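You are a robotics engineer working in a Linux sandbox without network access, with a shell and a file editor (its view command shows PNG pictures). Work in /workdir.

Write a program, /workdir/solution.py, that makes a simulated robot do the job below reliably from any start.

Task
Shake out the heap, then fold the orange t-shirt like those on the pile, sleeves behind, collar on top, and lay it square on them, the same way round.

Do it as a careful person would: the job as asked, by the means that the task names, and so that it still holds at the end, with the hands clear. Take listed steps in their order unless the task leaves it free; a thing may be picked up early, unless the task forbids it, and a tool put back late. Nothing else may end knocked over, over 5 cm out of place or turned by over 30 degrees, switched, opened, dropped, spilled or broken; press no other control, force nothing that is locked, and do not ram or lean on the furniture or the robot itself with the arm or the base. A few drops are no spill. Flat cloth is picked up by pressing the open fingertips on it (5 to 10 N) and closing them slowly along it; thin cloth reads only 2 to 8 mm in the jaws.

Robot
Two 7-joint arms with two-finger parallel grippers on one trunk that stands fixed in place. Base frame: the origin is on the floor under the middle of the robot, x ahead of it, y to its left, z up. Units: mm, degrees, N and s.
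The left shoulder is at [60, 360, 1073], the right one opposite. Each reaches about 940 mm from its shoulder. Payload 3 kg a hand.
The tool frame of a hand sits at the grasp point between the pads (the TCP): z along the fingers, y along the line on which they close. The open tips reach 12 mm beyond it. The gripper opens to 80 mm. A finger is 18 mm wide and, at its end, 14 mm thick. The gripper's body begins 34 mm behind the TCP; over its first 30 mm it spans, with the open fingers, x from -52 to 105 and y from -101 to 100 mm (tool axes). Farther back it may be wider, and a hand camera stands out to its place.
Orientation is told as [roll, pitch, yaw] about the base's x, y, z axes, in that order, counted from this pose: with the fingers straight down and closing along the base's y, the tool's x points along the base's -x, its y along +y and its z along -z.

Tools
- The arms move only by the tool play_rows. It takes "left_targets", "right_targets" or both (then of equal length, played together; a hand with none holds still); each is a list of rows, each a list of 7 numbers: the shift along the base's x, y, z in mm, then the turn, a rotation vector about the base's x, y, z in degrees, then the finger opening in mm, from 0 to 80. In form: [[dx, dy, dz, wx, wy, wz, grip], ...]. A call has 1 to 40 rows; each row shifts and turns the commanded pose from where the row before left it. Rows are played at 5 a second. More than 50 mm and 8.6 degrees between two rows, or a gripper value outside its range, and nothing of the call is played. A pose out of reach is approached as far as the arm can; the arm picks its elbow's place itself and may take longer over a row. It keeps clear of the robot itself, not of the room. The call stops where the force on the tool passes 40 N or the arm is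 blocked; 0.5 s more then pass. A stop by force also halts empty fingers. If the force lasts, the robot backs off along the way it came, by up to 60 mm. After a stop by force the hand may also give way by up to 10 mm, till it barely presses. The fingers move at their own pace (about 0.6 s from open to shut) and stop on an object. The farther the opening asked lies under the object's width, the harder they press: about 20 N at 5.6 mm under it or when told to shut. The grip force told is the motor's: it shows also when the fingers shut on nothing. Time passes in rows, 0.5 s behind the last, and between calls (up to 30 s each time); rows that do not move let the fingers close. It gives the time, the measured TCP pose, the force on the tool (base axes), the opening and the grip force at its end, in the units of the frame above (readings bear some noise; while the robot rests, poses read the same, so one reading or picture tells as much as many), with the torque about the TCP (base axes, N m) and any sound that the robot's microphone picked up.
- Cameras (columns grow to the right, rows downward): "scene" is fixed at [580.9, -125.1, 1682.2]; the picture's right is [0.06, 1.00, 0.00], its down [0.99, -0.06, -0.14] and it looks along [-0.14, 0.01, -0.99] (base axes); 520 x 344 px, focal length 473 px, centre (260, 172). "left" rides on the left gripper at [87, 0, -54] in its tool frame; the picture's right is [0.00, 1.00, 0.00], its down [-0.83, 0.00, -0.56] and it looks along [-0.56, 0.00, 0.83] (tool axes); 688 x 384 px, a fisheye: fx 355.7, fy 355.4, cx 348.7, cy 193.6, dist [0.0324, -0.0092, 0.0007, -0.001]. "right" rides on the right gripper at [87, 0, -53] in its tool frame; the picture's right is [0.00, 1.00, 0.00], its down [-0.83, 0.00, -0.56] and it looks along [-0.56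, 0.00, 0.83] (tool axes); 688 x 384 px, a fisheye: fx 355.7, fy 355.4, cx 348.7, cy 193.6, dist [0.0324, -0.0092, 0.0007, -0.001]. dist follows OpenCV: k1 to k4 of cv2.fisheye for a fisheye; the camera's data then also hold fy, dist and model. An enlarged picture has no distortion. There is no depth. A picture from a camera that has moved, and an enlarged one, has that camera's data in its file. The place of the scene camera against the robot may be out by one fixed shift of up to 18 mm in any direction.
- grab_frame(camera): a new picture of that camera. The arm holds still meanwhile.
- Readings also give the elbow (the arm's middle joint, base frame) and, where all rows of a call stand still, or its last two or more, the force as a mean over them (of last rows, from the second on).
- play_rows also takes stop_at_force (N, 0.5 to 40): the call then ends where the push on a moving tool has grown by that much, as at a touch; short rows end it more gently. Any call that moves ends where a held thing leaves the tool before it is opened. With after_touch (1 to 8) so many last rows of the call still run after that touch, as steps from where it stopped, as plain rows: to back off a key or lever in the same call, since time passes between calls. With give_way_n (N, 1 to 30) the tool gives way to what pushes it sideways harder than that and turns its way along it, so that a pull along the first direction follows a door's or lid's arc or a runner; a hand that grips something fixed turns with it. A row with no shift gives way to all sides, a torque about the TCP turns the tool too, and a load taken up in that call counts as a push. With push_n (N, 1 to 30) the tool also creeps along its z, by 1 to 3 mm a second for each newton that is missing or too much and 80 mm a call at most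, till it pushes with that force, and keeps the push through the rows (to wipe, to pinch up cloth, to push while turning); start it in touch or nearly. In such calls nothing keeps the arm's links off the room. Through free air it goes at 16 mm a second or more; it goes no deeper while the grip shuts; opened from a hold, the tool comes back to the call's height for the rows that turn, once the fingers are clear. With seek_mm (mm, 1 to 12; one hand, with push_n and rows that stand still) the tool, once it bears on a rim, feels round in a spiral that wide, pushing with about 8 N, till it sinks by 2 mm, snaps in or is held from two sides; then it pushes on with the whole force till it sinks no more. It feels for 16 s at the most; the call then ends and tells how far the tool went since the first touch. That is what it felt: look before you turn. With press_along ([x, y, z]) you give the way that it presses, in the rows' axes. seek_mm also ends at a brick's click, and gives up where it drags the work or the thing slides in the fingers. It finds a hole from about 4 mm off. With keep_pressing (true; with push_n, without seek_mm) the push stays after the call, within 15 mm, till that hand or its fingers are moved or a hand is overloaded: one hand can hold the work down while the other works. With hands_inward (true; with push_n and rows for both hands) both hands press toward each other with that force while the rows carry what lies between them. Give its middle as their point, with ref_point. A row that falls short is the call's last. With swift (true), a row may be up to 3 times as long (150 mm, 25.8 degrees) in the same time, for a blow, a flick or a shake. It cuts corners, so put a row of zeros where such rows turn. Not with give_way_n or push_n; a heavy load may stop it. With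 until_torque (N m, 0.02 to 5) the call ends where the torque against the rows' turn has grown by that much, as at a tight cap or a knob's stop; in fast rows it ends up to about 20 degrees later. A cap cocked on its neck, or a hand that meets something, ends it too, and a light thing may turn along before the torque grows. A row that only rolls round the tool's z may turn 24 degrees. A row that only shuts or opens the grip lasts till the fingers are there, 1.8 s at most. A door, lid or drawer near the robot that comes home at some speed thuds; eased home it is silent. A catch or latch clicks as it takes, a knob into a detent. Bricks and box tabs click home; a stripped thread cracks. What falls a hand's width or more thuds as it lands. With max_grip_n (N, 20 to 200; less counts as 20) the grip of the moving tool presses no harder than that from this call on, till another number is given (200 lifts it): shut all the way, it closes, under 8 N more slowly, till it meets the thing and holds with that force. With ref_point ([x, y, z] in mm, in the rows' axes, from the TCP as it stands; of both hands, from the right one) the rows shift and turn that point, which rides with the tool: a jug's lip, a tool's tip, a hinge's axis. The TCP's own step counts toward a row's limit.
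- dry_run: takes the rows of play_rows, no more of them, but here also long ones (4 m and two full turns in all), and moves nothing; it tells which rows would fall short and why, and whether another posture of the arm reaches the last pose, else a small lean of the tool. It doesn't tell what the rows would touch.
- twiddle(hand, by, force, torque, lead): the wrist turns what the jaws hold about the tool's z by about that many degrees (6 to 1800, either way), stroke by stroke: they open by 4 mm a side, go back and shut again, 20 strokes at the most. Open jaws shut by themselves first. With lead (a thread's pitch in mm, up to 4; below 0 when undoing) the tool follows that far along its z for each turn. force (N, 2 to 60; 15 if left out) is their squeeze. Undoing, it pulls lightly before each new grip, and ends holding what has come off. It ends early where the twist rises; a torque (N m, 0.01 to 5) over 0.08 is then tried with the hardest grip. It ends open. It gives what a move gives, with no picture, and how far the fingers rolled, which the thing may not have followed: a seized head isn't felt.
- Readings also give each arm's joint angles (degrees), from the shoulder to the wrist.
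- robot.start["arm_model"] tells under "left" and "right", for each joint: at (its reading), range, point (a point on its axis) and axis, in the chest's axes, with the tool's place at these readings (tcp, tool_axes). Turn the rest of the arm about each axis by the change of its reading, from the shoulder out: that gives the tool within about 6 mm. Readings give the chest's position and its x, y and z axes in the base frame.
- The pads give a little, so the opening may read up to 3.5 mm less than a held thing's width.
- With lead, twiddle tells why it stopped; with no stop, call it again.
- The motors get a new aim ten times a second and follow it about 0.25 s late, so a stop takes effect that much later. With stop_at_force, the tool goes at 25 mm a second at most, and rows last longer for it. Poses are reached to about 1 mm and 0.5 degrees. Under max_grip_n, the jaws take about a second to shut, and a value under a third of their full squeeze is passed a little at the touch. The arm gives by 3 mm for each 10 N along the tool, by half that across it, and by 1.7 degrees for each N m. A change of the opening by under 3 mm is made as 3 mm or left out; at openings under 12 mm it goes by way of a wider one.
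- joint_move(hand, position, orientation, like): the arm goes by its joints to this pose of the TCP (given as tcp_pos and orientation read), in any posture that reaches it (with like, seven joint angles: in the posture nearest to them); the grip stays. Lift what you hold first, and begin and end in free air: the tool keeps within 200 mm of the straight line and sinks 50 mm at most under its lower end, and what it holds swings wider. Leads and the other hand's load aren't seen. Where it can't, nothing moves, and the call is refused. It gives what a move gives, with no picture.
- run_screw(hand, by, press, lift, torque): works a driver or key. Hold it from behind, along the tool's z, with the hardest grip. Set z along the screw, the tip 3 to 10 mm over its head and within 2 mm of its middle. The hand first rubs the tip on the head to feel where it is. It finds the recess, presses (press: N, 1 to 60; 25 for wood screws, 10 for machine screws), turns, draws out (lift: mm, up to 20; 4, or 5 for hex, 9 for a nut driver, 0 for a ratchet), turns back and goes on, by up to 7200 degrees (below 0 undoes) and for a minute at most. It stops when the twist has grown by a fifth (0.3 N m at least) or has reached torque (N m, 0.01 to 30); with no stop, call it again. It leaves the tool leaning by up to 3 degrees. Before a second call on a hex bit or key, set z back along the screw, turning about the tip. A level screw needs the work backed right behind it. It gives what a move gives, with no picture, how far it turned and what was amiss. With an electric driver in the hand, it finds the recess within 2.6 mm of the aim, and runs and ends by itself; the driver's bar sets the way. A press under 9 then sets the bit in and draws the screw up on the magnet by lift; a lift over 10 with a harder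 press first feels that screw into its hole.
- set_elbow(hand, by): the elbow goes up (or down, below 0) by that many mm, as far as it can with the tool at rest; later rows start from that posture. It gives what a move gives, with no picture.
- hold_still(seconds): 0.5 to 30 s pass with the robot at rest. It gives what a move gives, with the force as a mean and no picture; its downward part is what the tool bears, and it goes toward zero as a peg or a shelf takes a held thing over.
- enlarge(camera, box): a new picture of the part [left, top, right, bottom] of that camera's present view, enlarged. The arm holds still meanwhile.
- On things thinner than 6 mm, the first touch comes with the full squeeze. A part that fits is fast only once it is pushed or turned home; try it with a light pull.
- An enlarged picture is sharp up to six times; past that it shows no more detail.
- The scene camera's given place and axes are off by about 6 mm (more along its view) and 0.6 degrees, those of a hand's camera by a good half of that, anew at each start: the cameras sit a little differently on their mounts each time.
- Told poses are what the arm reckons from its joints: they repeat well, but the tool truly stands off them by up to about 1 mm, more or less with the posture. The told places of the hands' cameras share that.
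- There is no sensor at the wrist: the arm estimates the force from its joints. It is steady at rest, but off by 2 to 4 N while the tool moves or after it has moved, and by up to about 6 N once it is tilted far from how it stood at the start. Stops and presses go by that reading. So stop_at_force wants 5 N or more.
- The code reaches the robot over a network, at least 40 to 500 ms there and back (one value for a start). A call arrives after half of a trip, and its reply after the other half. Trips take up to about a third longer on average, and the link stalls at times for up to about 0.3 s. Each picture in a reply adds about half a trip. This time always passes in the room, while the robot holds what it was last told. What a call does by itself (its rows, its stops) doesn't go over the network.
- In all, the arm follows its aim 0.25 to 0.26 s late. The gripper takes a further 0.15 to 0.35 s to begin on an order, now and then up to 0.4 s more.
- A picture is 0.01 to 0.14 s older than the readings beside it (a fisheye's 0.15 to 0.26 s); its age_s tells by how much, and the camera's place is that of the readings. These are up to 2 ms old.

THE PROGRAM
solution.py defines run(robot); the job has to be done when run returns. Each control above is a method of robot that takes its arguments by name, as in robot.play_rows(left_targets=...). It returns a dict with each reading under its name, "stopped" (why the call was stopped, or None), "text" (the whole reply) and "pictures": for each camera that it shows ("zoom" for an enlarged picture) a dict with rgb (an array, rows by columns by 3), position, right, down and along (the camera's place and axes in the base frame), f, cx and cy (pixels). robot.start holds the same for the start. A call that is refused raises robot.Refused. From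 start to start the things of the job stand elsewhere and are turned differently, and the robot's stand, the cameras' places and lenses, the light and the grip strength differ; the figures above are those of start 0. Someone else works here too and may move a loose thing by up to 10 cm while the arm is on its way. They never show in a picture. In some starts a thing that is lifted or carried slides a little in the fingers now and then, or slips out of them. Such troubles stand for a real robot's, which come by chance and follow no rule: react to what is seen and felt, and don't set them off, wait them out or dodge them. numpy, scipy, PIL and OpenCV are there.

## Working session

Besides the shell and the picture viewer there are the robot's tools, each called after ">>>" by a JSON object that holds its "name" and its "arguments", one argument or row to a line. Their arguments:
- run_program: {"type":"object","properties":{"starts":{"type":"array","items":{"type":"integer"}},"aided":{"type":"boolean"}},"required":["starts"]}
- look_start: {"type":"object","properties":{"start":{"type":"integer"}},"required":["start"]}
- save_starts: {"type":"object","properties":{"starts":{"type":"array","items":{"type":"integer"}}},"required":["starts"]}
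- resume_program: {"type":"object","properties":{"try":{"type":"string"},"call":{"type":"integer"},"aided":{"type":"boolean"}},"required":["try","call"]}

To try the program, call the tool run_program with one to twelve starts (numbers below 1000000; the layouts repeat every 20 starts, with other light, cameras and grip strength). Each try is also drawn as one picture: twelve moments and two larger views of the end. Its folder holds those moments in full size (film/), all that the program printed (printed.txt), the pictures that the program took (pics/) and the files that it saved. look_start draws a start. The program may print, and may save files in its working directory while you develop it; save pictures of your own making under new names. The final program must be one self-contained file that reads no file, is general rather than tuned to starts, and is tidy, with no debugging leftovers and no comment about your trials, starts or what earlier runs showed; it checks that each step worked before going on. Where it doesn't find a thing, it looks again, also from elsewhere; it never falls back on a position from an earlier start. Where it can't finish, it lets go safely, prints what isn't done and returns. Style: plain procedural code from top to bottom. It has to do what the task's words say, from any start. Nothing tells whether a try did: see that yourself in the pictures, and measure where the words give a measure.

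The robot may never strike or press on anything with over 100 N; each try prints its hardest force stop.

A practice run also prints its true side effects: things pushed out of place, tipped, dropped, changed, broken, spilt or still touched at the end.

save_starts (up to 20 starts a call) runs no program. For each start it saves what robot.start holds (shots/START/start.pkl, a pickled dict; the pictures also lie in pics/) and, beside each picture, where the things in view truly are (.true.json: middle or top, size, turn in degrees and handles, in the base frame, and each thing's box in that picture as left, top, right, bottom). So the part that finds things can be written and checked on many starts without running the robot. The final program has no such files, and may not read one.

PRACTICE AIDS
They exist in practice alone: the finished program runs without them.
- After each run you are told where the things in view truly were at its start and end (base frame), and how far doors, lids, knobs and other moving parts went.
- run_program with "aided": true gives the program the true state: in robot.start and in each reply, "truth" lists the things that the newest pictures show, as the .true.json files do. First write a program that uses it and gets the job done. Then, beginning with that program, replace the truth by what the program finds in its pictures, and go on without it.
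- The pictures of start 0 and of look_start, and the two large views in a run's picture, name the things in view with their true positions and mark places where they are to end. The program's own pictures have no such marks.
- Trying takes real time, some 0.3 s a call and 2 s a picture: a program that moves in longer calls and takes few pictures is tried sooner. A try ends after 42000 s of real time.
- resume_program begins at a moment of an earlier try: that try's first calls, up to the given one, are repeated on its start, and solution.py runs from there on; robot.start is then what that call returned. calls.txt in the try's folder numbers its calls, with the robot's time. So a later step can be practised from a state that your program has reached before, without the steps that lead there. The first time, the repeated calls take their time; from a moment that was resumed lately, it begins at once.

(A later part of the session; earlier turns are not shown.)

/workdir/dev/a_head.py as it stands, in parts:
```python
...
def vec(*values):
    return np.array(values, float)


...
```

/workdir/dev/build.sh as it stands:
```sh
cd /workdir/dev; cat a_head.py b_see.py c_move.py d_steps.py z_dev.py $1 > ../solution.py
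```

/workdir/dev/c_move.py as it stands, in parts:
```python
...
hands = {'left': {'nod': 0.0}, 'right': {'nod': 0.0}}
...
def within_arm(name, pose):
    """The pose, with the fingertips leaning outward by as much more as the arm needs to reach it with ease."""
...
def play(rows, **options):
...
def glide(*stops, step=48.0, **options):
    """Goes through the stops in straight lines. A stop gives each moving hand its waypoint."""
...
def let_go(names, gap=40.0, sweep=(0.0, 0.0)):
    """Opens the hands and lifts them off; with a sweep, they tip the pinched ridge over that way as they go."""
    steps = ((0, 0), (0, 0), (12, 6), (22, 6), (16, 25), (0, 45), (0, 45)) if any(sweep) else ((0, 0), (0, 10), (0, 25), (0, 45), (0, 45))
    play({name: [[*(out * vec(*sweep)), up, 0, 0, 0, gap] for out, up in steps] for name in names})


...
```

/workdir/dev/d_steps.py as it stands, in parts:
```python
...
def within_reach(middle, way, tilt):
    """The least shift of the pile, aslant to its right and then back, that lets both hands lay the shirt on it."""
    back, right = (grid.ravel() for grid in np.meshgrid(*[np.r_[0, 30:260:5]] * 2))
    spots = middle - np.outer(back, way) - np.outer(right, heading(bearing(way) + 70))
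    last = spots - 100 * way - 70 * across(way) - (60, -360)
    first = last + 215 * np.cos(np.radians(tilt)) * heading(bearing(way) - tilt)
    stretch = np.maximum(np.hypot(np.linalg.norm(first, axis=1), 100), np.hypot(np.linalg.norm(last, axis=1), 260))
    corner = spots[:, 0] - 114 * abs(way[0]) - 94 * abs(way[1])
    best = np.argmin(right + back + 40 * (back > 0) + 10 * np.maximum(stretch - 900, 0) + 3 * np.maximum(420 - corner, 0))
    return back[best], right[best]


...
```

```bash
cd /workdir; python3 - <<'E'
c=open('dev/c_move.py').read()
c=c.replace("""    play({name: [[*(out * vec(*sweep)), up, 0, 0, 0, gap] for out, up in steps] for name in names})
""","""    glide(*[{name: (within_arm(name, hands[name]['pose'] + (*(out * vec(*sweep)), up, 0, 0, 0)), gap) for name in names} for out, up in steps])
""").replace("((0, 0), (0, 0), (12, 6), (22, 6), (16, 25), (0, 45), (0, 45)) if any(sweep) else ((0, 0), (0, 10), (0, 25), (0, 45), (0, 45))","((0, 0), (0, 0), (12, 6), (34, 12), (45, 37), (45, 127)) if any(sweep) else ((0, 0), (0, 10), (0, 35), (0, 125))")
open('dev/c_move.py','w').write(c)
d=open('dev/d_steps.py').read()
d=d.replace("""    corner = spots[:, 0] - 114 * abs(way[0]) - 94 * abs(way[1])
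""","""    corner = spots - 114 * abs(way) - 94 * abs(way[::-1])
""").replace("3 * np.maximum(420 - corner, 0))","3 * np.maximum((420, 125) - corner, 0).sum(1))")
open('dev/d_steps.py','w').write(d)
E
sh dev/build.sh e8.py; cd dev; timeout 550 python3 m8.py 0 10 13 17 3 2>&1 | cut -c1-200
```

```text
== layout 0 hyp 1 up 0
done 0
   clock 131
   2  93.9 drawn 48 0 0 [594,464] 24.0 truth [[0.0,0.0],0,None,90]
== layout 10 hyp 2 up 0
done 10
   clock 135
   2  98.5 drawn 38 0 0 [621,396] 21.0 truth [[0.0,0.0],0,None,90]
== layout 13 hyp 1 up 1
  !! t=149 view_pile miss 4 near 507 low 930  [ 672.  382. 1158.] [ 430. -500. 1080.]
done 13
   clock 152
   2 104.1 drawn 20 0 60 [636,333] 9.0 truth [[0.0,0.0],0,None,90]
== layout 17 hyp 1 up 1
done 17
   clock 177
   2 111.9 drawn 0 60 130 [564,278] 26.0 truth [[0.0,0.0],0,None,90]
== layout 3 hyp 0 up 1
done 3
   clock 180
   2 115.7 drawn 0 100 75 [563,264] 32.0 truth [[0.0,0.0],0,None,90]
```

```bash
cd /workdir; ls; ls dev runs | head -80; wc -l solution.py dev/*.py
```

```text
dev
pics
runs
shots
solution.py
start0
dev:
a_head.py
b_see.py
build.sh
c_move.py
d_steps.py
e1.py
e2.py
e3.py
e3g.py
e4.py
e5.py
e6.py
e7.py
e8.py
geo.py
lib0.py
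log.py
m4.py
m5.py
m6.py
m7.py
m8.py
mock.py
mont.py
old
old5
old7
p1.py
p2.py
p3.py
p4.py
piles.pkl
sl.py
t1.py
vw.py
z_dev.py

runs:
002_start1
003_start0
004_start0
004_start1
004_start4
004_start5
005_start1
006_start0
006_start1
006_start11
006_start12
006_start2
006_start3
006_start4
006_start5
006_start6
006_start7
006_start8
006_start9
007_start0
008_start1
009_start0
009_start1
009_start10
009_start11
009_start2
009_start3
009_start4
009_start5
009_start6
009_start7
009_start8
009_start9
010_start0
010_start1
010_start10
010_start11
010_start2
010_start3
010_start4
010_start5
   808 solution.py
    43 dev/a_head.py
   161 dev/b_see.py
   193 dev/c_move.py
   234 dev/d_steps.py
    21 dev/e1.py
    55 dev/e2.py
   117 dev/e3.py
    25 dev/e3g.py
   105 dev/e4.py
   107 dev/e5.py
   108 dev/e6.py
   109 dev/e7.py
   108 dev/e8.py
    47 dev/geo.py
   106 dev/lib0.py
     6 dev/log.py
    32 dev/m4.py
    32 dev/m5.py
    30 dev/m6.py
    30 dev/m7.py
    33 dev/m8.py
    60 dev/mock.py
    17 dev/mont.py
    23 dev/p1.py
    18 dev/p2.py
    25 dev/p3.py
    20 dev/p4.py
    18 dev/sl.py
    25 dev/t1.py
    29 dev/vw.py
    69 dev/z_dev.py
  2814 total
```

```bash
cd /workdir; cat solution.py
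```

```text
import cv2
import numpy as np
from scipy.ndimage import binary_fill_holes
from scipy.optimize import minimize
from scipy.spatial.transform import Rotation

SIDE = {'left': 1.0, 'right': -1.0}
OTHER = {'left': 'right', 'right': 'left'}

# Plan views: cell [i, j] shows the table at x = CORNER[0] + i * CELL, y = CORNER[1] + j * CELL.
CELL = 2.0
CORNER = np.array([340.0, -490.0])
CELLS = (330, 590)

# The flat shirt: u across it from its middle, v along it from the hem.
HALF_OUTLINE = [(160, 0), (160, 240), (195, 227), (253, 314), (140, 386), (54, 432), (30, 420)]
OUTLINE = np.array(HALF_OUTLINE + [(-u, v) for u, v in HALF_OUTLINE[::-1]], float)
LENGTH = 432.0


def vec(*values):
    return np.array(values, float)


def unit(v):
    return v / max(np.linalg.norm(v), 1e-9)


def heading(degrees):
    return vec(np.cos(np.radians(degrees)), np.sin(np.radians(degrees)))


def bearing(v):
    return float(np.degrees(np.arctan2(v[1], v[0])))


def across(v):
    return vec(-v[1], v[0])


def wrap(degrees, period=360.0, middle=0.0):
    return (degrees - middle + period / 2) % period - period / 2 + middle


# ---------------------------------------------------------------- seeing

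def plan_view(picture, height):
    """The picture as seen from straight above, for things at that height, and which cells it covers."""
    i, j = np.indices(CELLS)
    rays = np.dstack([CORNER[0] + i * CELL, CORNER[1] + j * CELL, np.full(CELLS, height)]) - picture['position']
    x, y, z = (rays @ np.array(picture[axis]) for axis in ('right', 'down', 'along'))
    if picture.get('model') == 'fisheye':
        radius = np.hypot(x, y) + 1e-9
        angle = np.arctan2(radius, z)
        scale = angle * (1 + sum(k * angle ** (2 * n + 2) for n, k in enumerate(picture['dist']))) / radius
    else:
        scale = 1 / np.maximum(z, 1e-3)
    column = (picture['cx'] + picture['f'] * x * scale).astype(np.float32)
    row = (picture['cy'] + picture.get('fy', picture['f']) * y * scale).astype(np.float32)
    rgb = picture['rgb']
    covered = (z > 0) & (column > 0) & (row > 0) & (column < rgb.shape[1] - 1) & (row < rgb.shape[0] - 1)
    return cv2.remap(rgb, column, row, cv2.INTER_LINEAR).astype(np.float32), covered


def tints(plan, covered):
    """Log ratios red/green and green/blue and log brightness, each counted from the bare wood's."""
    logs = np.log(cv2.GaussianBlur(plan, (0, 0), 0.8) + 6)
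    red, yellow, light = logs[..., 0] - logs[..., 1], logs[..., 1] - logs[..., 2], logs[..., 1]
    warm = covered & (red > 0.04) & (yellow > 0.12) & (plan[..., 0] > 70)
    if warm.sum() < 500:
        raise Setback('the table is not in view')
    wood = warm & (red < np.percentile(red[warm], 25) + 0.1)
    return [(layer - np.median(layer[wood])) * covered for layer in (red, yellow, light)]


def largest_patch(mask):
    mask = cv2.morphologyEx(mask.astype(np.uint8), cv2.MORPH_OPEN, np.ones((3, 3), np.uint8))
    count, labels, stats, _ = cv2.connectedComponentsWithStats(mask)
    if count < 2:
        return np.zeros(mask.shape, bool)
    return binary_fill_holes(labels == 1 + np.argmax(stats[1:, cv2.CC_STAT_AREA]))


def places(mask):
    return np.argwhere(mask) * CELL + CORNER


def orange_patch(picture, height):
    """The shirt's outline, and the cells that have the colours of its print."""
    plan, covered = plan_view(picture, height)
    red, yellow, light = tints(plan, covered)
    return largest_patch((red > 0.15) & (yellow > -0.1) & (plan[..., 0] > 40)), covered & (red < 0.08)


def cut(polygon, normal, offset):
    """The part of the polygon where point @ normal <= offset."""
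    depth = polygon @ normal - offset
    kept = []
    for k in range(len(polygon)):
        if (depth[k - 1] < 0) != (depth[k] < 0):
            kept.append(polygon[k] + (polygon[k - 1] - polygon[k]) * depth[k] / (depth[k] - depth[k - 1]))
        if depth[k] < 0:
            kept.append(polygon[k])
    return np.array(kept).reshape(-1, 2)


def folded(lie, points):
    """Points of the flat shirt after the fold of a lie (x, y, turn, fold direction, fold offset)."""
    normal = heading(lie[3])
    beyond = np.maximum(points @ normal - lie[4], 0)
    return points - np.multiply.outer(2 * beyond - np.minimum(beyond, 8), normal)


def on_table(lie, points):
    along = heading(lie[2])
    return lie[:2] + (folded(lie, np.array(points, float)) - (0, 260)) @ np.array([along, across(along)])


def silhouette(lie):
    canvas = np.zeros(CELLS, np.uint8)
    normal = heading(lie[3])
    for piece in (cut(OUTLINE, normal, lie[4]), cut(OUTLINE, -normal, -lie[4])):
        if len(piece) > 2:
            cells = (on_table(lie, piece) - CORNER) / CELL
            cv2.fillPoly(canvas, [np.int32(cells[:, ::-1] * 16)], 1, shift=4)
    return canvas


def fit_lie(mask, guesses):
    """The lie whose silhouette matches the mask best, and the share of the area that it leaves unmatched."""
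    seen = mask.astype(np.uint8)

    def misfit(lie):
        return cv2.countNonZero(cv2.bitwise_xor(silhouette(lie), seen)) / max(mask_area, 1)

    mask_area = cv2.countNonZero(seen)
    results = []
    for lie in sorted(guesses, key=misfit)[:8]:
        for size in (1.0, 0.4):
            simplex = np.vstack([lie, lie + size * np.diag([20, 20, 6, 6, 20])])
            lie = minimize(misfit, lie, method='Nelder-Mead', options={'initial_simplex': simplex, 'maxfev': 220}).x
        results.append((lie, misfit(lie)))
    return min(results, key=lambda result: result[1])


def lies_around(mask):
    """Lies, flat or folded once, that cover about as much as the mask and have the same middle."""
    middle = places(mask).mean(0)
    folds = [(0, 400)] + [(way, 230 * heading(way)[1] + out) for way in range(0, 360, 15) for out in (10, 45, 80, 120, 160)]
    lies = []
    for way, offset in folds:
        shape = silhouette(vec(670, 100, 0, way, offset)) > 0
        if abs(shape.sum() / mask.sum() - 1.04) < 0.12 or offset == 400:
            u, v = places(shape).mean(0) - (670, 100)
            lies += [vec(*(middle - u * heading(turn) - v * heading(turn + 90)), turn, way, offset) for turn in range(0, 360, 10)]
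    return lies


def match_part(mask, lie, side, window):
    """Shifts and turns a flat lie till its outline within the window (u from, u to, v from, v to) follows the mask's.

    Gives that lie and how far the two outlines lie apart on average."""
    u, v = np.meshgrid(np.arange(window[0], window[1], CELL) * side, np.arange(window[2], window[3], CELL))
    points = np.c_[u.ravel(), v.ravel()]
    shape = np.zeros(u.shape, np.uint8)
    cv2.fillPoly(shape, [np.int32((OUTLINE - window[::2]) / CELL * 16)], 255, shift=4)
    border = np.count_nonzero(cv2.Canny(shape, 50, 100))
    pivot, seen = points.mean(0), mask.astype(np.float32)

    def moved(change):
        turned = vec(0, 0, lie[2] + change[2], 0, 400)
        return vec(*(on_table(flat, pivot) + change[:2] - on_table(turned, pivot)), *turned[2:])

    def apart(change):
        cells = ((on_table(moved(change), points) - CORNER) / CELL).astype(np.float32).reshape(*u.shape, 2)
        return np.abs(cv2.remap(seen, cells[..., 1], cells[..., 0], cv2.INTER_LINEAR) - shape / 255).sum() * CELL / border

    flat = vec(*lie[:3], 0, 400)
    simplex = np.vstack([np.zeros(3), np.diag([12, 12, 5])])
    best = minimize(apart, np.zeros(3), method='Nelder-Mead', options={'initial_simplex': simplex, 'xatol': 0.3, 'fatol': 0.02})
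    return moved(best.x), best.fun


def box_of(mask, along):
    """Middle, lengthwise direction (the one nearer to along), length and width of the mask's box."""
    points = places(mask).astype(np.float32)
    turn = wrap(cv2.minAreaRect(points)[2], 90, bearing(along))
    axes = np.array([heading(turn), across(heading(turn))])
    low, high = np.percentile(points @ axes.T, [0.3, 99.7], axis=0)
    return (low + high) / 2 @ axes, axes[0], *(high - low + 3)


def find_pile(picture, height):
    """Middle, collar direction, length and width of the blue shirt on top of the pile."""
    plan, covered = plan_view(picture, height)
    red, yellow, light = tints(plan, covered)
    wood = largest_patch(covered & (np.abs(red) < 0.12) & (np.abs(yellow) < 0.25))
    table = cv2.fillConvexPoly(np.zeros(CELLS, np.uint8), cv2.convexHull(np.argwhere(wood)[:, ::-1].copy()), 1) > 0
    blue = table & (red < -0.35) & (yellow < -0.45)
    mask = largest_patch(blue)
    printed = cv2.erode((mask & ~blue).astype(np.uint8), np.ones((3, 3), np.uint8)) > 0
    if mask.sum() * CELL ** 2 < 20000 or printed.sum() < 30:
        raise Setback('the pile is not in view')
    return box_of(mask, places(mask).mean(0) - places(printed).mean(0))

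# ---------------------------------------------------------------- moving

class Setback(Exception):
    """A step did not work; the text says which."""


rig = {}
hands = {'left': {'nod': 0.0}, 'right': {'nod': 0.0}}
TIP = 12.0
SWIFT = 90.0


def tool(pose):
    """The rotation of a pose (x, y, z, yaw, lean x, lean y): fingers down, turned by yaw, tips leaning that way."""
    return Rotation.from_rotvec([pose[5], -pose[4], 0], degrees=True) * Rotation.from_euler('z', pose[3], degrees=True)


def from_shoulder(name, pos):
    return pos[:3] - vec(60, SIDE[name] * 360, 1073)


def note(reply):
    for name, hand in hands.items():
        if name + '_tcp_pos' in reply:
            pos = np.array(reply[name + '_tcp_pos'], float)
            turn = Rotation.from_euler('xyz', reply[name + '_orientation'], degrees=True)
            fingers = turn.apply([0, 0, -1])
            lean = unit(fingers[:2]) * np.degrees(np.arccos(min(-fingers[2], 1)))
            yaw = bearing((tool(vec(0, 0, 0, 0, *lean)).inv() * turn).apply([1, 0, 0]))
            hand['pose'] = vec(*pos, wrap(yaw, 360, bearing(from_shoulder(name, pos)) - SIDE[name] * 45), *lean)
            hand['gap'] = reply[name + '_finger_gap']
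    return reply


def within_arm(name, pose):
    """The pose, with the fingertips leaning outward by as much more as the arm needs to reach it with ease."""
    out = from_shoulder(name, pose)
    leans = pose[4:] + np.outer(np.arange(0, 51), unit(out[:2]))
    angle = np.radians(np.linalg.norm(leans, axis=1))
    fingers = np.c_[np.radians(leans) * np.sinc(angle / np.pi)[:, None], -np.cos(angle)]
    along = fingers @ out
    stretch = np.hypot(along - 207, np.sqrt(out @ out - along ** 2) - 88)
    stretch[1:][pose[2] + 34 * np.cos(angle[1:]) - 108 * np.sin(angle[1:]) < rig['table'] + 5] = np.inf
    return vec(*pose[:4], *leans[np.argmax(stretch <= max(stretch.min(), 698))])


def at(name, spot, height, yaw=None, grip=None, lean=(0.0, 0.0)):
    """A waypoint (pose, grip) with the fingertips at that height over a spot of the table."""
    yaw = yaw_of(name) if yaw is None else yaw
    return within_arm(name, vec(*spot, rig['table'] + TIP + height, yaw, *(lean + hands[name]['nod'] * heading(yaw)))), grip


def play(rows, **options):
    count = max(map(len, rows.values()))
    rows = {name: own + [[0] * 6 + [own[-1][6]]] * (count - len(own)) for name, own in rows.items()}
    for first in range(0, count, 40):
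        part = {name + '_targets': [[float(x) for x in row] for row in rows[name][first:first + 40]] for name in rows}
        reply = note(rig['robot'].play_rows(**part, **options))
        for name in rows:
            hands[name]['grip'] = part[name + '_targets'][-1][6]
        if reply['stopped']:
            raise Setback('a move was stopped: %s' % reply['stopped'])
    return reply


def rows_along(poses, grip):
    return [[*(b - a)[:3], *(tool(b) * tool(a).inv()).as_rotvec(degrees=True), grip] for a, b in zip(poses, poses[1:])]


def glide(*stops, step=48.0, **options):
    """Goes through the stops in straight lines. A stop gives each moving hand its waypoint."""
    now = {name: (hand['pose'], hand['grip']) for name, hand in hands.items() if any(name in stop for stop in stops)}
    rows = {name: [] for name in now}
    swift = step > 50
    for stop in stops:
        moves = [stop[name][0] - now[name][0] for name in stop]
        count = int(max(max(np.linalg.norm(m[:3]) / step, np.linalg.norm(m[3:]) / (14 if swift else 7.6)) for m in moves)) + 1
        for name in now:
            pose, grip = stop.get(name, now[name])
            grip = now[name][1] if grip is None else grip
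            rows[name] += rows_along(np.linspace(now[name][0], pose, count + 1), grip) + [[0] * 6 + [grip]] * swift
            now[name] = pose, grip
    play(rows, **options, **({'swift': True} if swift else {}))
    if any(np.linalg.norm(hands[name]['pose'][:3] - now[name][0][:3]) > 35 for name in now):
        raise Setback('a hand did not get where it was to go')


def spot_of(name):
    return hands[name]['pose'][:2]


def yaw_of(name):
    return hands[name]['pose'][3]


def raised(name, by):
    return hands[name]['pose'] + (0, 0, by, 0, 0, 0), None


def parked(name):
    return at(name, (430, SIDE[name] * 500), 330, yaw=0.0, grip=80.0)


def viewpoint(name):
    return vec(525, SIDE[name] * 70, rig['table'] + 560, 0, -13, 0), 80.0


def picture_from(name):
    return note(rig['robot'].grab_frame(camera=name))['pictures'][name]


def outline_from(name, height):
    mask, rig['pale'] = orange_patch(picture_from(name), rig['table'] + height)
    if mask.sum() * CELL ** 2 < 12000:
        raise Setback('the orange shirt is not in view')
    return mask


def look(height=6.0):
    """The shirt's outline from above, seen by the right hand while the left is out of the way."""
    glide({'right': viewpoint('right'), 'left': parked('left')}, step=SWIFT)
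    rig['robot'].hold_still(seconds=0.5)
    return outline_from('right', height)


def touch_down(name, spot, yaw, gap):
    """Waypoints above a spot and just over the cloth there, with both fingertips as level as the reach allows."""
    pose = at(name, spot, 15, yaw)[0]
    needed = np.linalg.norm(pose[4:])
    if needed and not hands[name]['nod']:
        outward = pose[4:] / needed
        sideways = heading(wrap(yaw, 180, bearing(outward)))
        level = sideways * min(needed / max(sideways @ outward, 0.1), 14)
        pose[4:] = level + max(needed - level @ outward, 0) * outward
    return (pose + (0, 0, 100, 0, 0, 0), gap), (pose, gap)


def pinch_once(grasps, inset, gap, yaws, force, meanwhile={}):
    above, down = dict(meanwhile), {}
    for name, (tip, inward) in grasps.items():
        above[name], down[name] = touch_down(name, tip + inset * inward, wrap(bearing(inward), 180, yaws[name]), gap)
        hands[name].update(depth=inset, ridge=gap / 2 - 4)
    if any(np.linalg.norm(above[name][0][:2] - spot_of(name)) > 40 for name in above):
        glide(above, step=48 if hands['left']['nod'] else SWIFT)
    glide(down)
    mode, t0 = DEV['close'], DEV['clock']
    openings = np.r_[np.linspace(gap, 0, int(gap / (8.7 if mode == 0 else 5.5)) + 1), 0, 0]
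    rows = {name: [[*(inward * (mode > 0) * (-1) ** k), 0, 0, 0, 0, g] for k, g in enumerate(openings)] for name, (tip, inward) in grasps.items()}
< truncated lines 354-519 >
...40, 130))
    ends = on_table(top, vec(DEV['line'] * side, DEV['v_top'])), on_table(hem, vec(DEV['line'] * side, 0))
    doubts = [apart / 11, top_apart / 2.8, hem_apart / 3.3, (DEV['v_top'] - np.linalg.norm(ends[0] - ends[1])) / 38, abs(top[2] - hem[2]) / 15]
    log('line', side, np.round(doubts, 2))
    return ends, max(doubts)


# ---------------------------------------------------------------- folding

def fold_sides(ends, side):
    """Hangs the shirt from the line between the ends and lays it down with both sides underneath."""
    collar = unit(ends[0] - ends[1])
    collar_hand = 'left' if collar[1] > 0 else 'right'
    sense = SIDE[collar_hand]
    goal = heading(sense * 60)
    pinch({collar_hand: (ends[0], -collar), OTHER[collar_hand]: (ends[1], collar)}, swing=wrap(bearing(goal) - bearing(collar)), inset=24.0, gap=DEV['gap'])
    swing = chord_swing(bearing(sense * goal))
    half = max(np.linalg.norm(spot_of('left') - spot_of('right')) + 6, DEV['v_top'] - sum(hand['depth'] for hand in hands.values())) / 2
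    yaws = {name: yaw_of(name) + swing for name in hands}
    forward = side * across(goal)
    edge = vec(635 - 15 * forward[0], -95) - 10 * goal - (WIDTH / 2 - 8) * forward

    def pair(ahead, height, lean=0.0):
        return {name: at(name, edge + ahead * forward + SIDE[name] * sense * half * goal, height, yaws[name], lean=lean * forward) for name in hands}

    held = DEV['line'] - np.mean([hand['ridge'] for hand in hands.values()])
    hanging, top = held + SLEEVE_TIP[0], held + DEV['far']
    first = 2 * (top + 5) - hanging - 25
    glide({name: at(name, spot_of(name) + 60 * side * across(collar), 200) for name in hands}, pair(first, hanging + 70))
    shake(hands)
    glide(pair(first, hanging + 25), pair(top + 25, top - 16), pair(top - 15, top - 16), pair(25, 26, DEV['lean']), pair(0, 14, DEV['lean']), step=36)
    check_hold(hands)
    let_go(hands, 30.0, -forward * DEV['sweep'])
    return goal


def fold_in_half(mask, collar, place, goal, tilt):
    """Lifts the strip by the middle of both its edges and lays it down double, collar on top."""
    middle, collar, length, width = box_of(mask, collar)
    crease = middle + (DEV['crease'] - length / 2) * collar
    outward = {name: SIDE[name] * across(collar) for name in hands}
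    grasps = {name: (end_of(mask, crease, outward[name]), -outward[name]) for name in hands}
    yaws = {name: bearing(collar) - SIDE[name] * 90 for name in hands}
    for hand in hands.values():
        hand['nod'] = 7.0
    glide({name: at(name, grasps[name][0] + 90 * outward[name], 200, yaws[name], 44.0) for name in hands})
    pinch(grasps, yaws=yaws, inset=20.0)
    half = np.linalg.norm(spot_of('left') - spot_of('right')) / 2 + 2
    crease = (spot_of('left') + spot_of('right')) / 2
    swing = wrap(bearing(goal) - bearing(collar))
    glide(*[{name: at(name, crease + SIDE[name] * half * heading(bearing(collar) + 90 + share * swing), 200 + 110 * min(3 * share, 1), yaws[name] + share * swing)
             for name in hands} for share in (0, 0.33, 0.67, 1)], step=35)
    ahead = heading(bearing(goal) - tilt)
    ends = {name: place - 100 * goal + SIDE[name] * half * across(goal) for name in hands}
    lowest = (place + 107 * goal - WIDTH / 2 * across(goal)) @ ahead

    def stop(line, lift=0.0):
        """The cloth beyond the line lies on the pile, the rest hangs."""
        hang = {name: max(line - ends[name] @ ahead, 0) for name in hands}
        chord = ends['left'] - ends['right'] + (hang['left'] - hang['right']) * ahead
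        roll = np.degrees(np.arctan2(hang['left'] - hang['right'], np.linalg.norm(chord)))
        rolls = {'left': 0.5 * roll, 'right': 0.8 * roll}
        return {name: at(name, ends[name] + 1.03 * hang[name] * ahead, 44 + lift + np.hypot(hang[name], 18), bearing(chord) - 90 - SIDE[name] * 90,
                         lean=rolls[name] * unit(chord)) for name in hands}

    glide(stop(lowest, 45), step=40)
    play({name: [[0] * 7] * 4 for name in hands})
    peek('hang3', ['left', 'right'])
    glide(*[stop(line) for line in np.linspace(lowest, ends['left'] @ ahead, 9)], step=34)
    check_hold(hands)
    peek('down3', ['left'])
    let_go(hands, 30.0, -goal * DEV['sweep'])
    for hand in hands.values():
        hand['nod'] = 0.0
    glide({name: at(name, spot_of(name) + SIDE[name] * 110 * heading(65), 260) for name in hands})


# ---------------------------------------------------------------- the pile

def pile_viewpoint(spot):
    return vec(spot[0] + 25, spot[1] - 10, rig['table'] + 420, 0, -34, 0), 80.0


def view_pile(spot):
    glide({'left': pile_viewpoint(spot), 'right': parked('right')}, step=SWIFT)
    rig['robot'].hold_still(seconds=0.5)
    return picture_from('left')


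def within_reach(middle, way, tilt):
    """The least shift of the pile, aslant to its right and then back, that lets both hands lay the shirt on it."""
    back, right = (grid.ravel() for grid in np.meshgrid(*[np.r_[0, 30:260:5]] * 2))
    spots = middle - np.outer(back, way) - np.outer(right, heading(bearing(way) + 70))
    last = spots - 100 * way - 70 * across(way) - (60, -360)
    first = last + 215 * np.cos(np.radians(tilt)) * heading(bearing(way) - tilt)
    stretch = np.maximum(np.hypot(np.linalg.norm(first, axis=1), 100), np.hypot(np.linalg.norm(last, axis=1), 260))
    corner = spots - 114 * abs(way) - 94 * abs(way[::-1])
    best = np.argmin(right + back + 40 * (back > 0) + 10 * np.maximum(stretch - 900, 0) + 3 * np.maximum((420, 125) - corner, 0).sum(1))
    return back[best], right[best]


def push_pile(name, face, inward, shift, lean):
    """Slides the pile with both fingertips of a hand, from a spot on one of its faces."""
    yaw = wrap(bearing(-inward), 360, -90 * SIDE[name]) if lean else wrap(bearing(inward), 180, -20)

    def stop(share, off, height):
        return {name: at(name, face + share * shift - (off + 9 + lean / 7) * inward, height, yaw, 80.0, lean * inward)}

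    glide(stop(0, 30, 150), step=48 if lean else SWIFT)
    glide(stop(0, 30, 10), stop(0, 8, 10), step=40)
    glide(stop(1, 0, 10), step=22)
    peek('push', [name])
    glide(stop(1, 30, 13), stop(1, 40, 150))

# ---------------------------------------------------------------- dev
import pickle, time, traceback
DEV = {'n': 0, 't0': time.time(), 'truth': {}, 'clock': 0}
STARTS = {0: [627, 122, 1006], 1: [618, 158, 1015], 2: [581, 116, 1105], 3: [679, 44, 1062], 4: [407, 55, 1051], 5: [478, 78, 1003], 6: [664, 152, 1054], 7: [561, 141, 1084], 8: [522, 151, 1047], 9: [581, 108, 1013], 10: [534, 130, 1033], 11: [478, 81, 1011], 12: [526, 98, 1112], 13: [678, 135, 1110], 14: [629, 152, 1067], 15: [407, 56, 1072], 16: [536, 118, 1042], 17: [596, 154, 1105], 18: [630, 117, 1096], 19: [538, 139, 1008]}

def fmt(x):
    if isinstance(x, (np.ndarray, list, tuple)):
        return '[' + ','.join(fmt(y) for y in x) + ']'
    if isinstance(x, (float, np.floating)):
        return '%.3f' % x if 0 < abs(x) < 1 else ('%.1f' % x if abs(x) < 100 else '%.0f' % x)
    return str(x)

def log(*a):
    with open('log.txt', 'a') as f:
        f.write('%4.0f %5.1f ' % (time.time() - DEV['t0'], DEV['clock']) + ' '.join(fmt(x) for x in a) + '\n')

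_note = note
def note(reply):
    _note(reply)
    DEV['clock'] = reply.get('clock', DEV['clock'])
    for t in reply.get('truth') or []:
        DEV['truth'][t['name'][:5] + ('_top' if t['name'].startswith('folded') and t['centre'][2] > 765 else '')] = t
    return reply

_play = play
def play(rows, **options):
    import sys
    f = sys._getframe(1); who = []
    while f and len(who) < 3 and f.f_code.co_name != 'run':
        who.append(f.f_code.co_name); f = f.f_back
    want = {n: hands[n]['pose'][:3] + np.sum(np.array(rows[n], float)[:, :3], 0) for n in rows}
    try:
        r = _play(rows, **options)
    except Setback as e:
        log('   STOP', '<'.join(who), str(e), *[(n[0], hands[n]['pose'][:3]) for n in rows]); raise
    if max(np.linalg.norm(want[n] - hands[n]['pose'][:3]) for n in rows) > 25 and not options.get('push_n'): log('TEXT', ' | '.join(l for l in r['text'].split('\n') if not l.startswith(('left_', 'right_', 'chest', 'truth')))[:500])
    DEV['calls'] = DEV.get('calls', 0) + 1
    log('   ', '<'.join(who), *['%s %s miss %.0f gap %.1f F %s J %s' % (n[0].upper(), fmt(hands[n]['pose'][:3]), np.linalg.norm(want[n] - hands[n]['pose'][:3]), hands[n]['gap'], fmt(np.round(r[n + '_wrist_force']).astype(int)), fmt(np.round(r[n + '_joint angles']).astype(int))) for n in rows])
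    return r

def save(p, tag):
    DEV['n'] += 1
    pickle.dump((p, dict(DEV['truth'])), open('%02d_%s.pkl' % (DEV['n'], tag), 'wb'))
    t = DEV['truth'].get('small', {})
    log('pic', DEV['n'], tag, *[t.get(k) for k in ('own_corners', 'neck', 'lies_open', 'top_z')])

_picture_from = picture_from
def picture_from(name):
    p = _picture_from(name)
    save(p, DEV.get('tag', 'look'))
    return p

def peek(tag, cams=('scene',)):
    for c in cams:
        save(note(rig['robot'].grab_frame(camera=c))['pictures'][c], tag + '_' + c)

def stage(tag):
    DEV['tag'] = tag
    log('STAGE', tag)

def begin(robot):
    rig['robot'] = robot
    rig['table'] = 738.0
    note(robot.start)
    for name, hand in hands.items():
        hand['grip'] = 0.0 if hand['gap'] < 13 else min(80.0, hand['gap'])
    p = np.array(robot.start['left_tcp_pos'])
    DEV['v'] = min(STARTS, key=lambda k: np.linalg.norm(p - STARTS[k]))

PLAN = {  # placing, close, gap, line, far, lean, sweep
    0: ('T', 1, 80, 105, 93, 14, 1), 10: ('T', 2, 64, 105, 93, 0, 1), 6: ('T', 0, 80, 112, 88, 0, 0), 18: ('T', 1, 70, 105, 88, 14, 0),
    8: ('H', 2, 80, 105, 88, 0, 1), 13: ('H', 1, 64, 105, 88, 14, 1),
    17: ('S', 1, 80, 98, 93, 14, 1), 3: ('S', 2, 70, 105, 93, 14, 0), 2: ('S', 1, 80, 105, 88, 0, 0), 1: ('S', 1, 70, 98, 88, 0, 1),
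    4: ('S', 2, 80, 92, 88, 14, 1), 9: ('S', 0, 64, 105, 93, 14, 0)}

def truth_pile():
    P = DEV['truth']['folde_top']
    return vec(*P['centre'][:2]), P['yaw'] + 90, DEV['truth'].get('folde', {}).get('centre'), DEV['truth'].get('folde', {}).get('yaw', 0) + 90

def run(robot):
    begin(robot)
    v = DEV['v']
    placing, *values = PLAN[v]
    DEV.update(zip(('close', 'gap', 'line', 'far', 'lean', 'sweep'), values), crease=207, taut=12)
    DEV['v_top'] = 432 - (DEV['line'] - 54) * 46 / 86
    DEV['whip'] = (((35, 0, -60), 2), ((75, -65, -60), 3))[v % 2]
    log('variant', v, PLAN[v])
    try:
        fresh, lays = True, 0
        while True:
            if DEV['clock'] > (120 if fresh else 170): raise Setback('out of time')
            try:
                if fresh:
                    stage('heap')
                    shake_out()
                    lays = 0
                stage('spread')
                mask = look()
                lie, misfit = fit_lie(mask, lies_around(mask))
                sides = [s for s in (1, -1) if lies_free(lie, vec(145 * s, 15)) and lies_free(lie, vec(128 * s, 368))]
                log('lie', lie, misfit, sides)
                if lays and misfit < 0.24 and front_is_up(mask, lie):
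                    (ends, doubt), side = min([(fold_line(mask, lie, s), s) for s in (1, -1)], key=lambda found: found[0][1])
                    if doubt < (1 if DEV['clock'] < 130 else 1.5):
                        break
                ends = {s: (on_table(lie, HEM_CORNER * (s, 1)), on_table(lie, SHOULDER * (s, 1))) for s in sides}
                sides = [s for s in sides if np.linalg.norm(ends[s][0] - ends[s][1]) > 285]
                fresh = misfit > 0.24 or not sides
                if fresh:
                    continue
                if lays and len(sides) == 2:
                    side = min(sides, key=lambda s: fold_line(mask, lie, s)[1])
                else:
                    side = max(sides, key=lambda s: abs((ends[s][0] - ends[s][1])[1]) + np.linalg.norm(ends[s][0] - ends[s][1]))
                stage('side')
                lay_flat(mask, lie, side)
                lays += 1
            except Setback as e:
                log('SETBACK', str(e))
                let_go(hands)
                fresh = DEV['tag'] == 'heap' or 'room' in str(e)
        stage('sides')
        collar = fold_sides(ends, side)
        stage('strip')
        glide({'right': viewpoint('right'), 'left': pile_viewpoint((615, 430))}, step=SWIFT)
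        robot.hold_still(seconds=0.5)
        mask = outline_from('right', 12)
        middle, collar, length, width = box_of(mask, collar)
        log('strip', middle, bearing(collar), length, width, 'fill', mask.sum() * 4 / length / width)
        stage('pile')
        home, way, long, wide = find_pile(picture_from('left'), rig['table'] + 38)
        log('pile', home, bearing(way), 'truth', truth_pile())
        pile, tilt, back, right = home, 0, 0, 0
        if placing == 'T':
            tilt = next(t for t in range(0, 70, 2) if within_reach(home, way, t) == (0, 0) or t > 46)
        else:
            tilt = 20 * (placing == 'H')
            back, right = within_reach(home, way, tilt)
            slant = heading(bearing(way) + 70)
            if right:
                push_pile('left', home + 100 * slant, -across(way), -right * slant, 0)
            if back:
                push_pile('left', home - right * slant + 114 * way, -way, -back * way, 0)
            if back or right:
                pile, way, *_ = find_pile(view_pile(home - right * slant - back * way), rig['table'] + 38)
        log('drawn', tilt, back, right, pile, bearing(way), 'truth', truth_pile())
        stage('half')
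        fold_in_half(mask, collar, pile, way, tilt)
        stage('placed')
        packet = orange_patch(view_pile(pile), rig['table'] + 62)[0]
        middle, collar, length, width = box_of(packet, way)
        log('packet', (middle - pile) @ way, (middle - pile) @ across(way), wrap(bearing(collar) - bearing(way)), length, width, 'fill', packet.sum() * 4 / length / width, 'truth', truth_pile())
        t = DEV['truth']['small']
        log('result', *[str(k) + '=' + fmt(t[k]) for k in t if k in ('centre', 'corners', 'top_z', 'size')])
        stage('back')
        if back:
            shift = home - right * slant - pile
            glide({'left': parked('left')}, step=SWIFT)
            push_pile('right', pile - 114 * unit(shift), way, shift, 45)
            glide({'right': parked('right')}, step=SWIFT)
            pile = pile + shift
        if right:
            push_pile('left', pile - 100 * unit(home - pile), across(way), home - pile, 45)
        if back or right:
            view_pile(home)
            log('home', truth_pile())
        glide({'left': (vec(*(home - (150, 170)), 1000, 35, 8, 6), 80.0)}, step=SWIFT)
        peek('slant', ['left'])
        print('done', v)
    except Exception as e:
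        log('END', traceback.format_exc()[-600:])
        print('gave up', v, DEV.get('tag'), str(e)[:80])
        try:
            let_go(hands); stage('end'); look()
        except Exception as e:
            log('END2', str(e))
```

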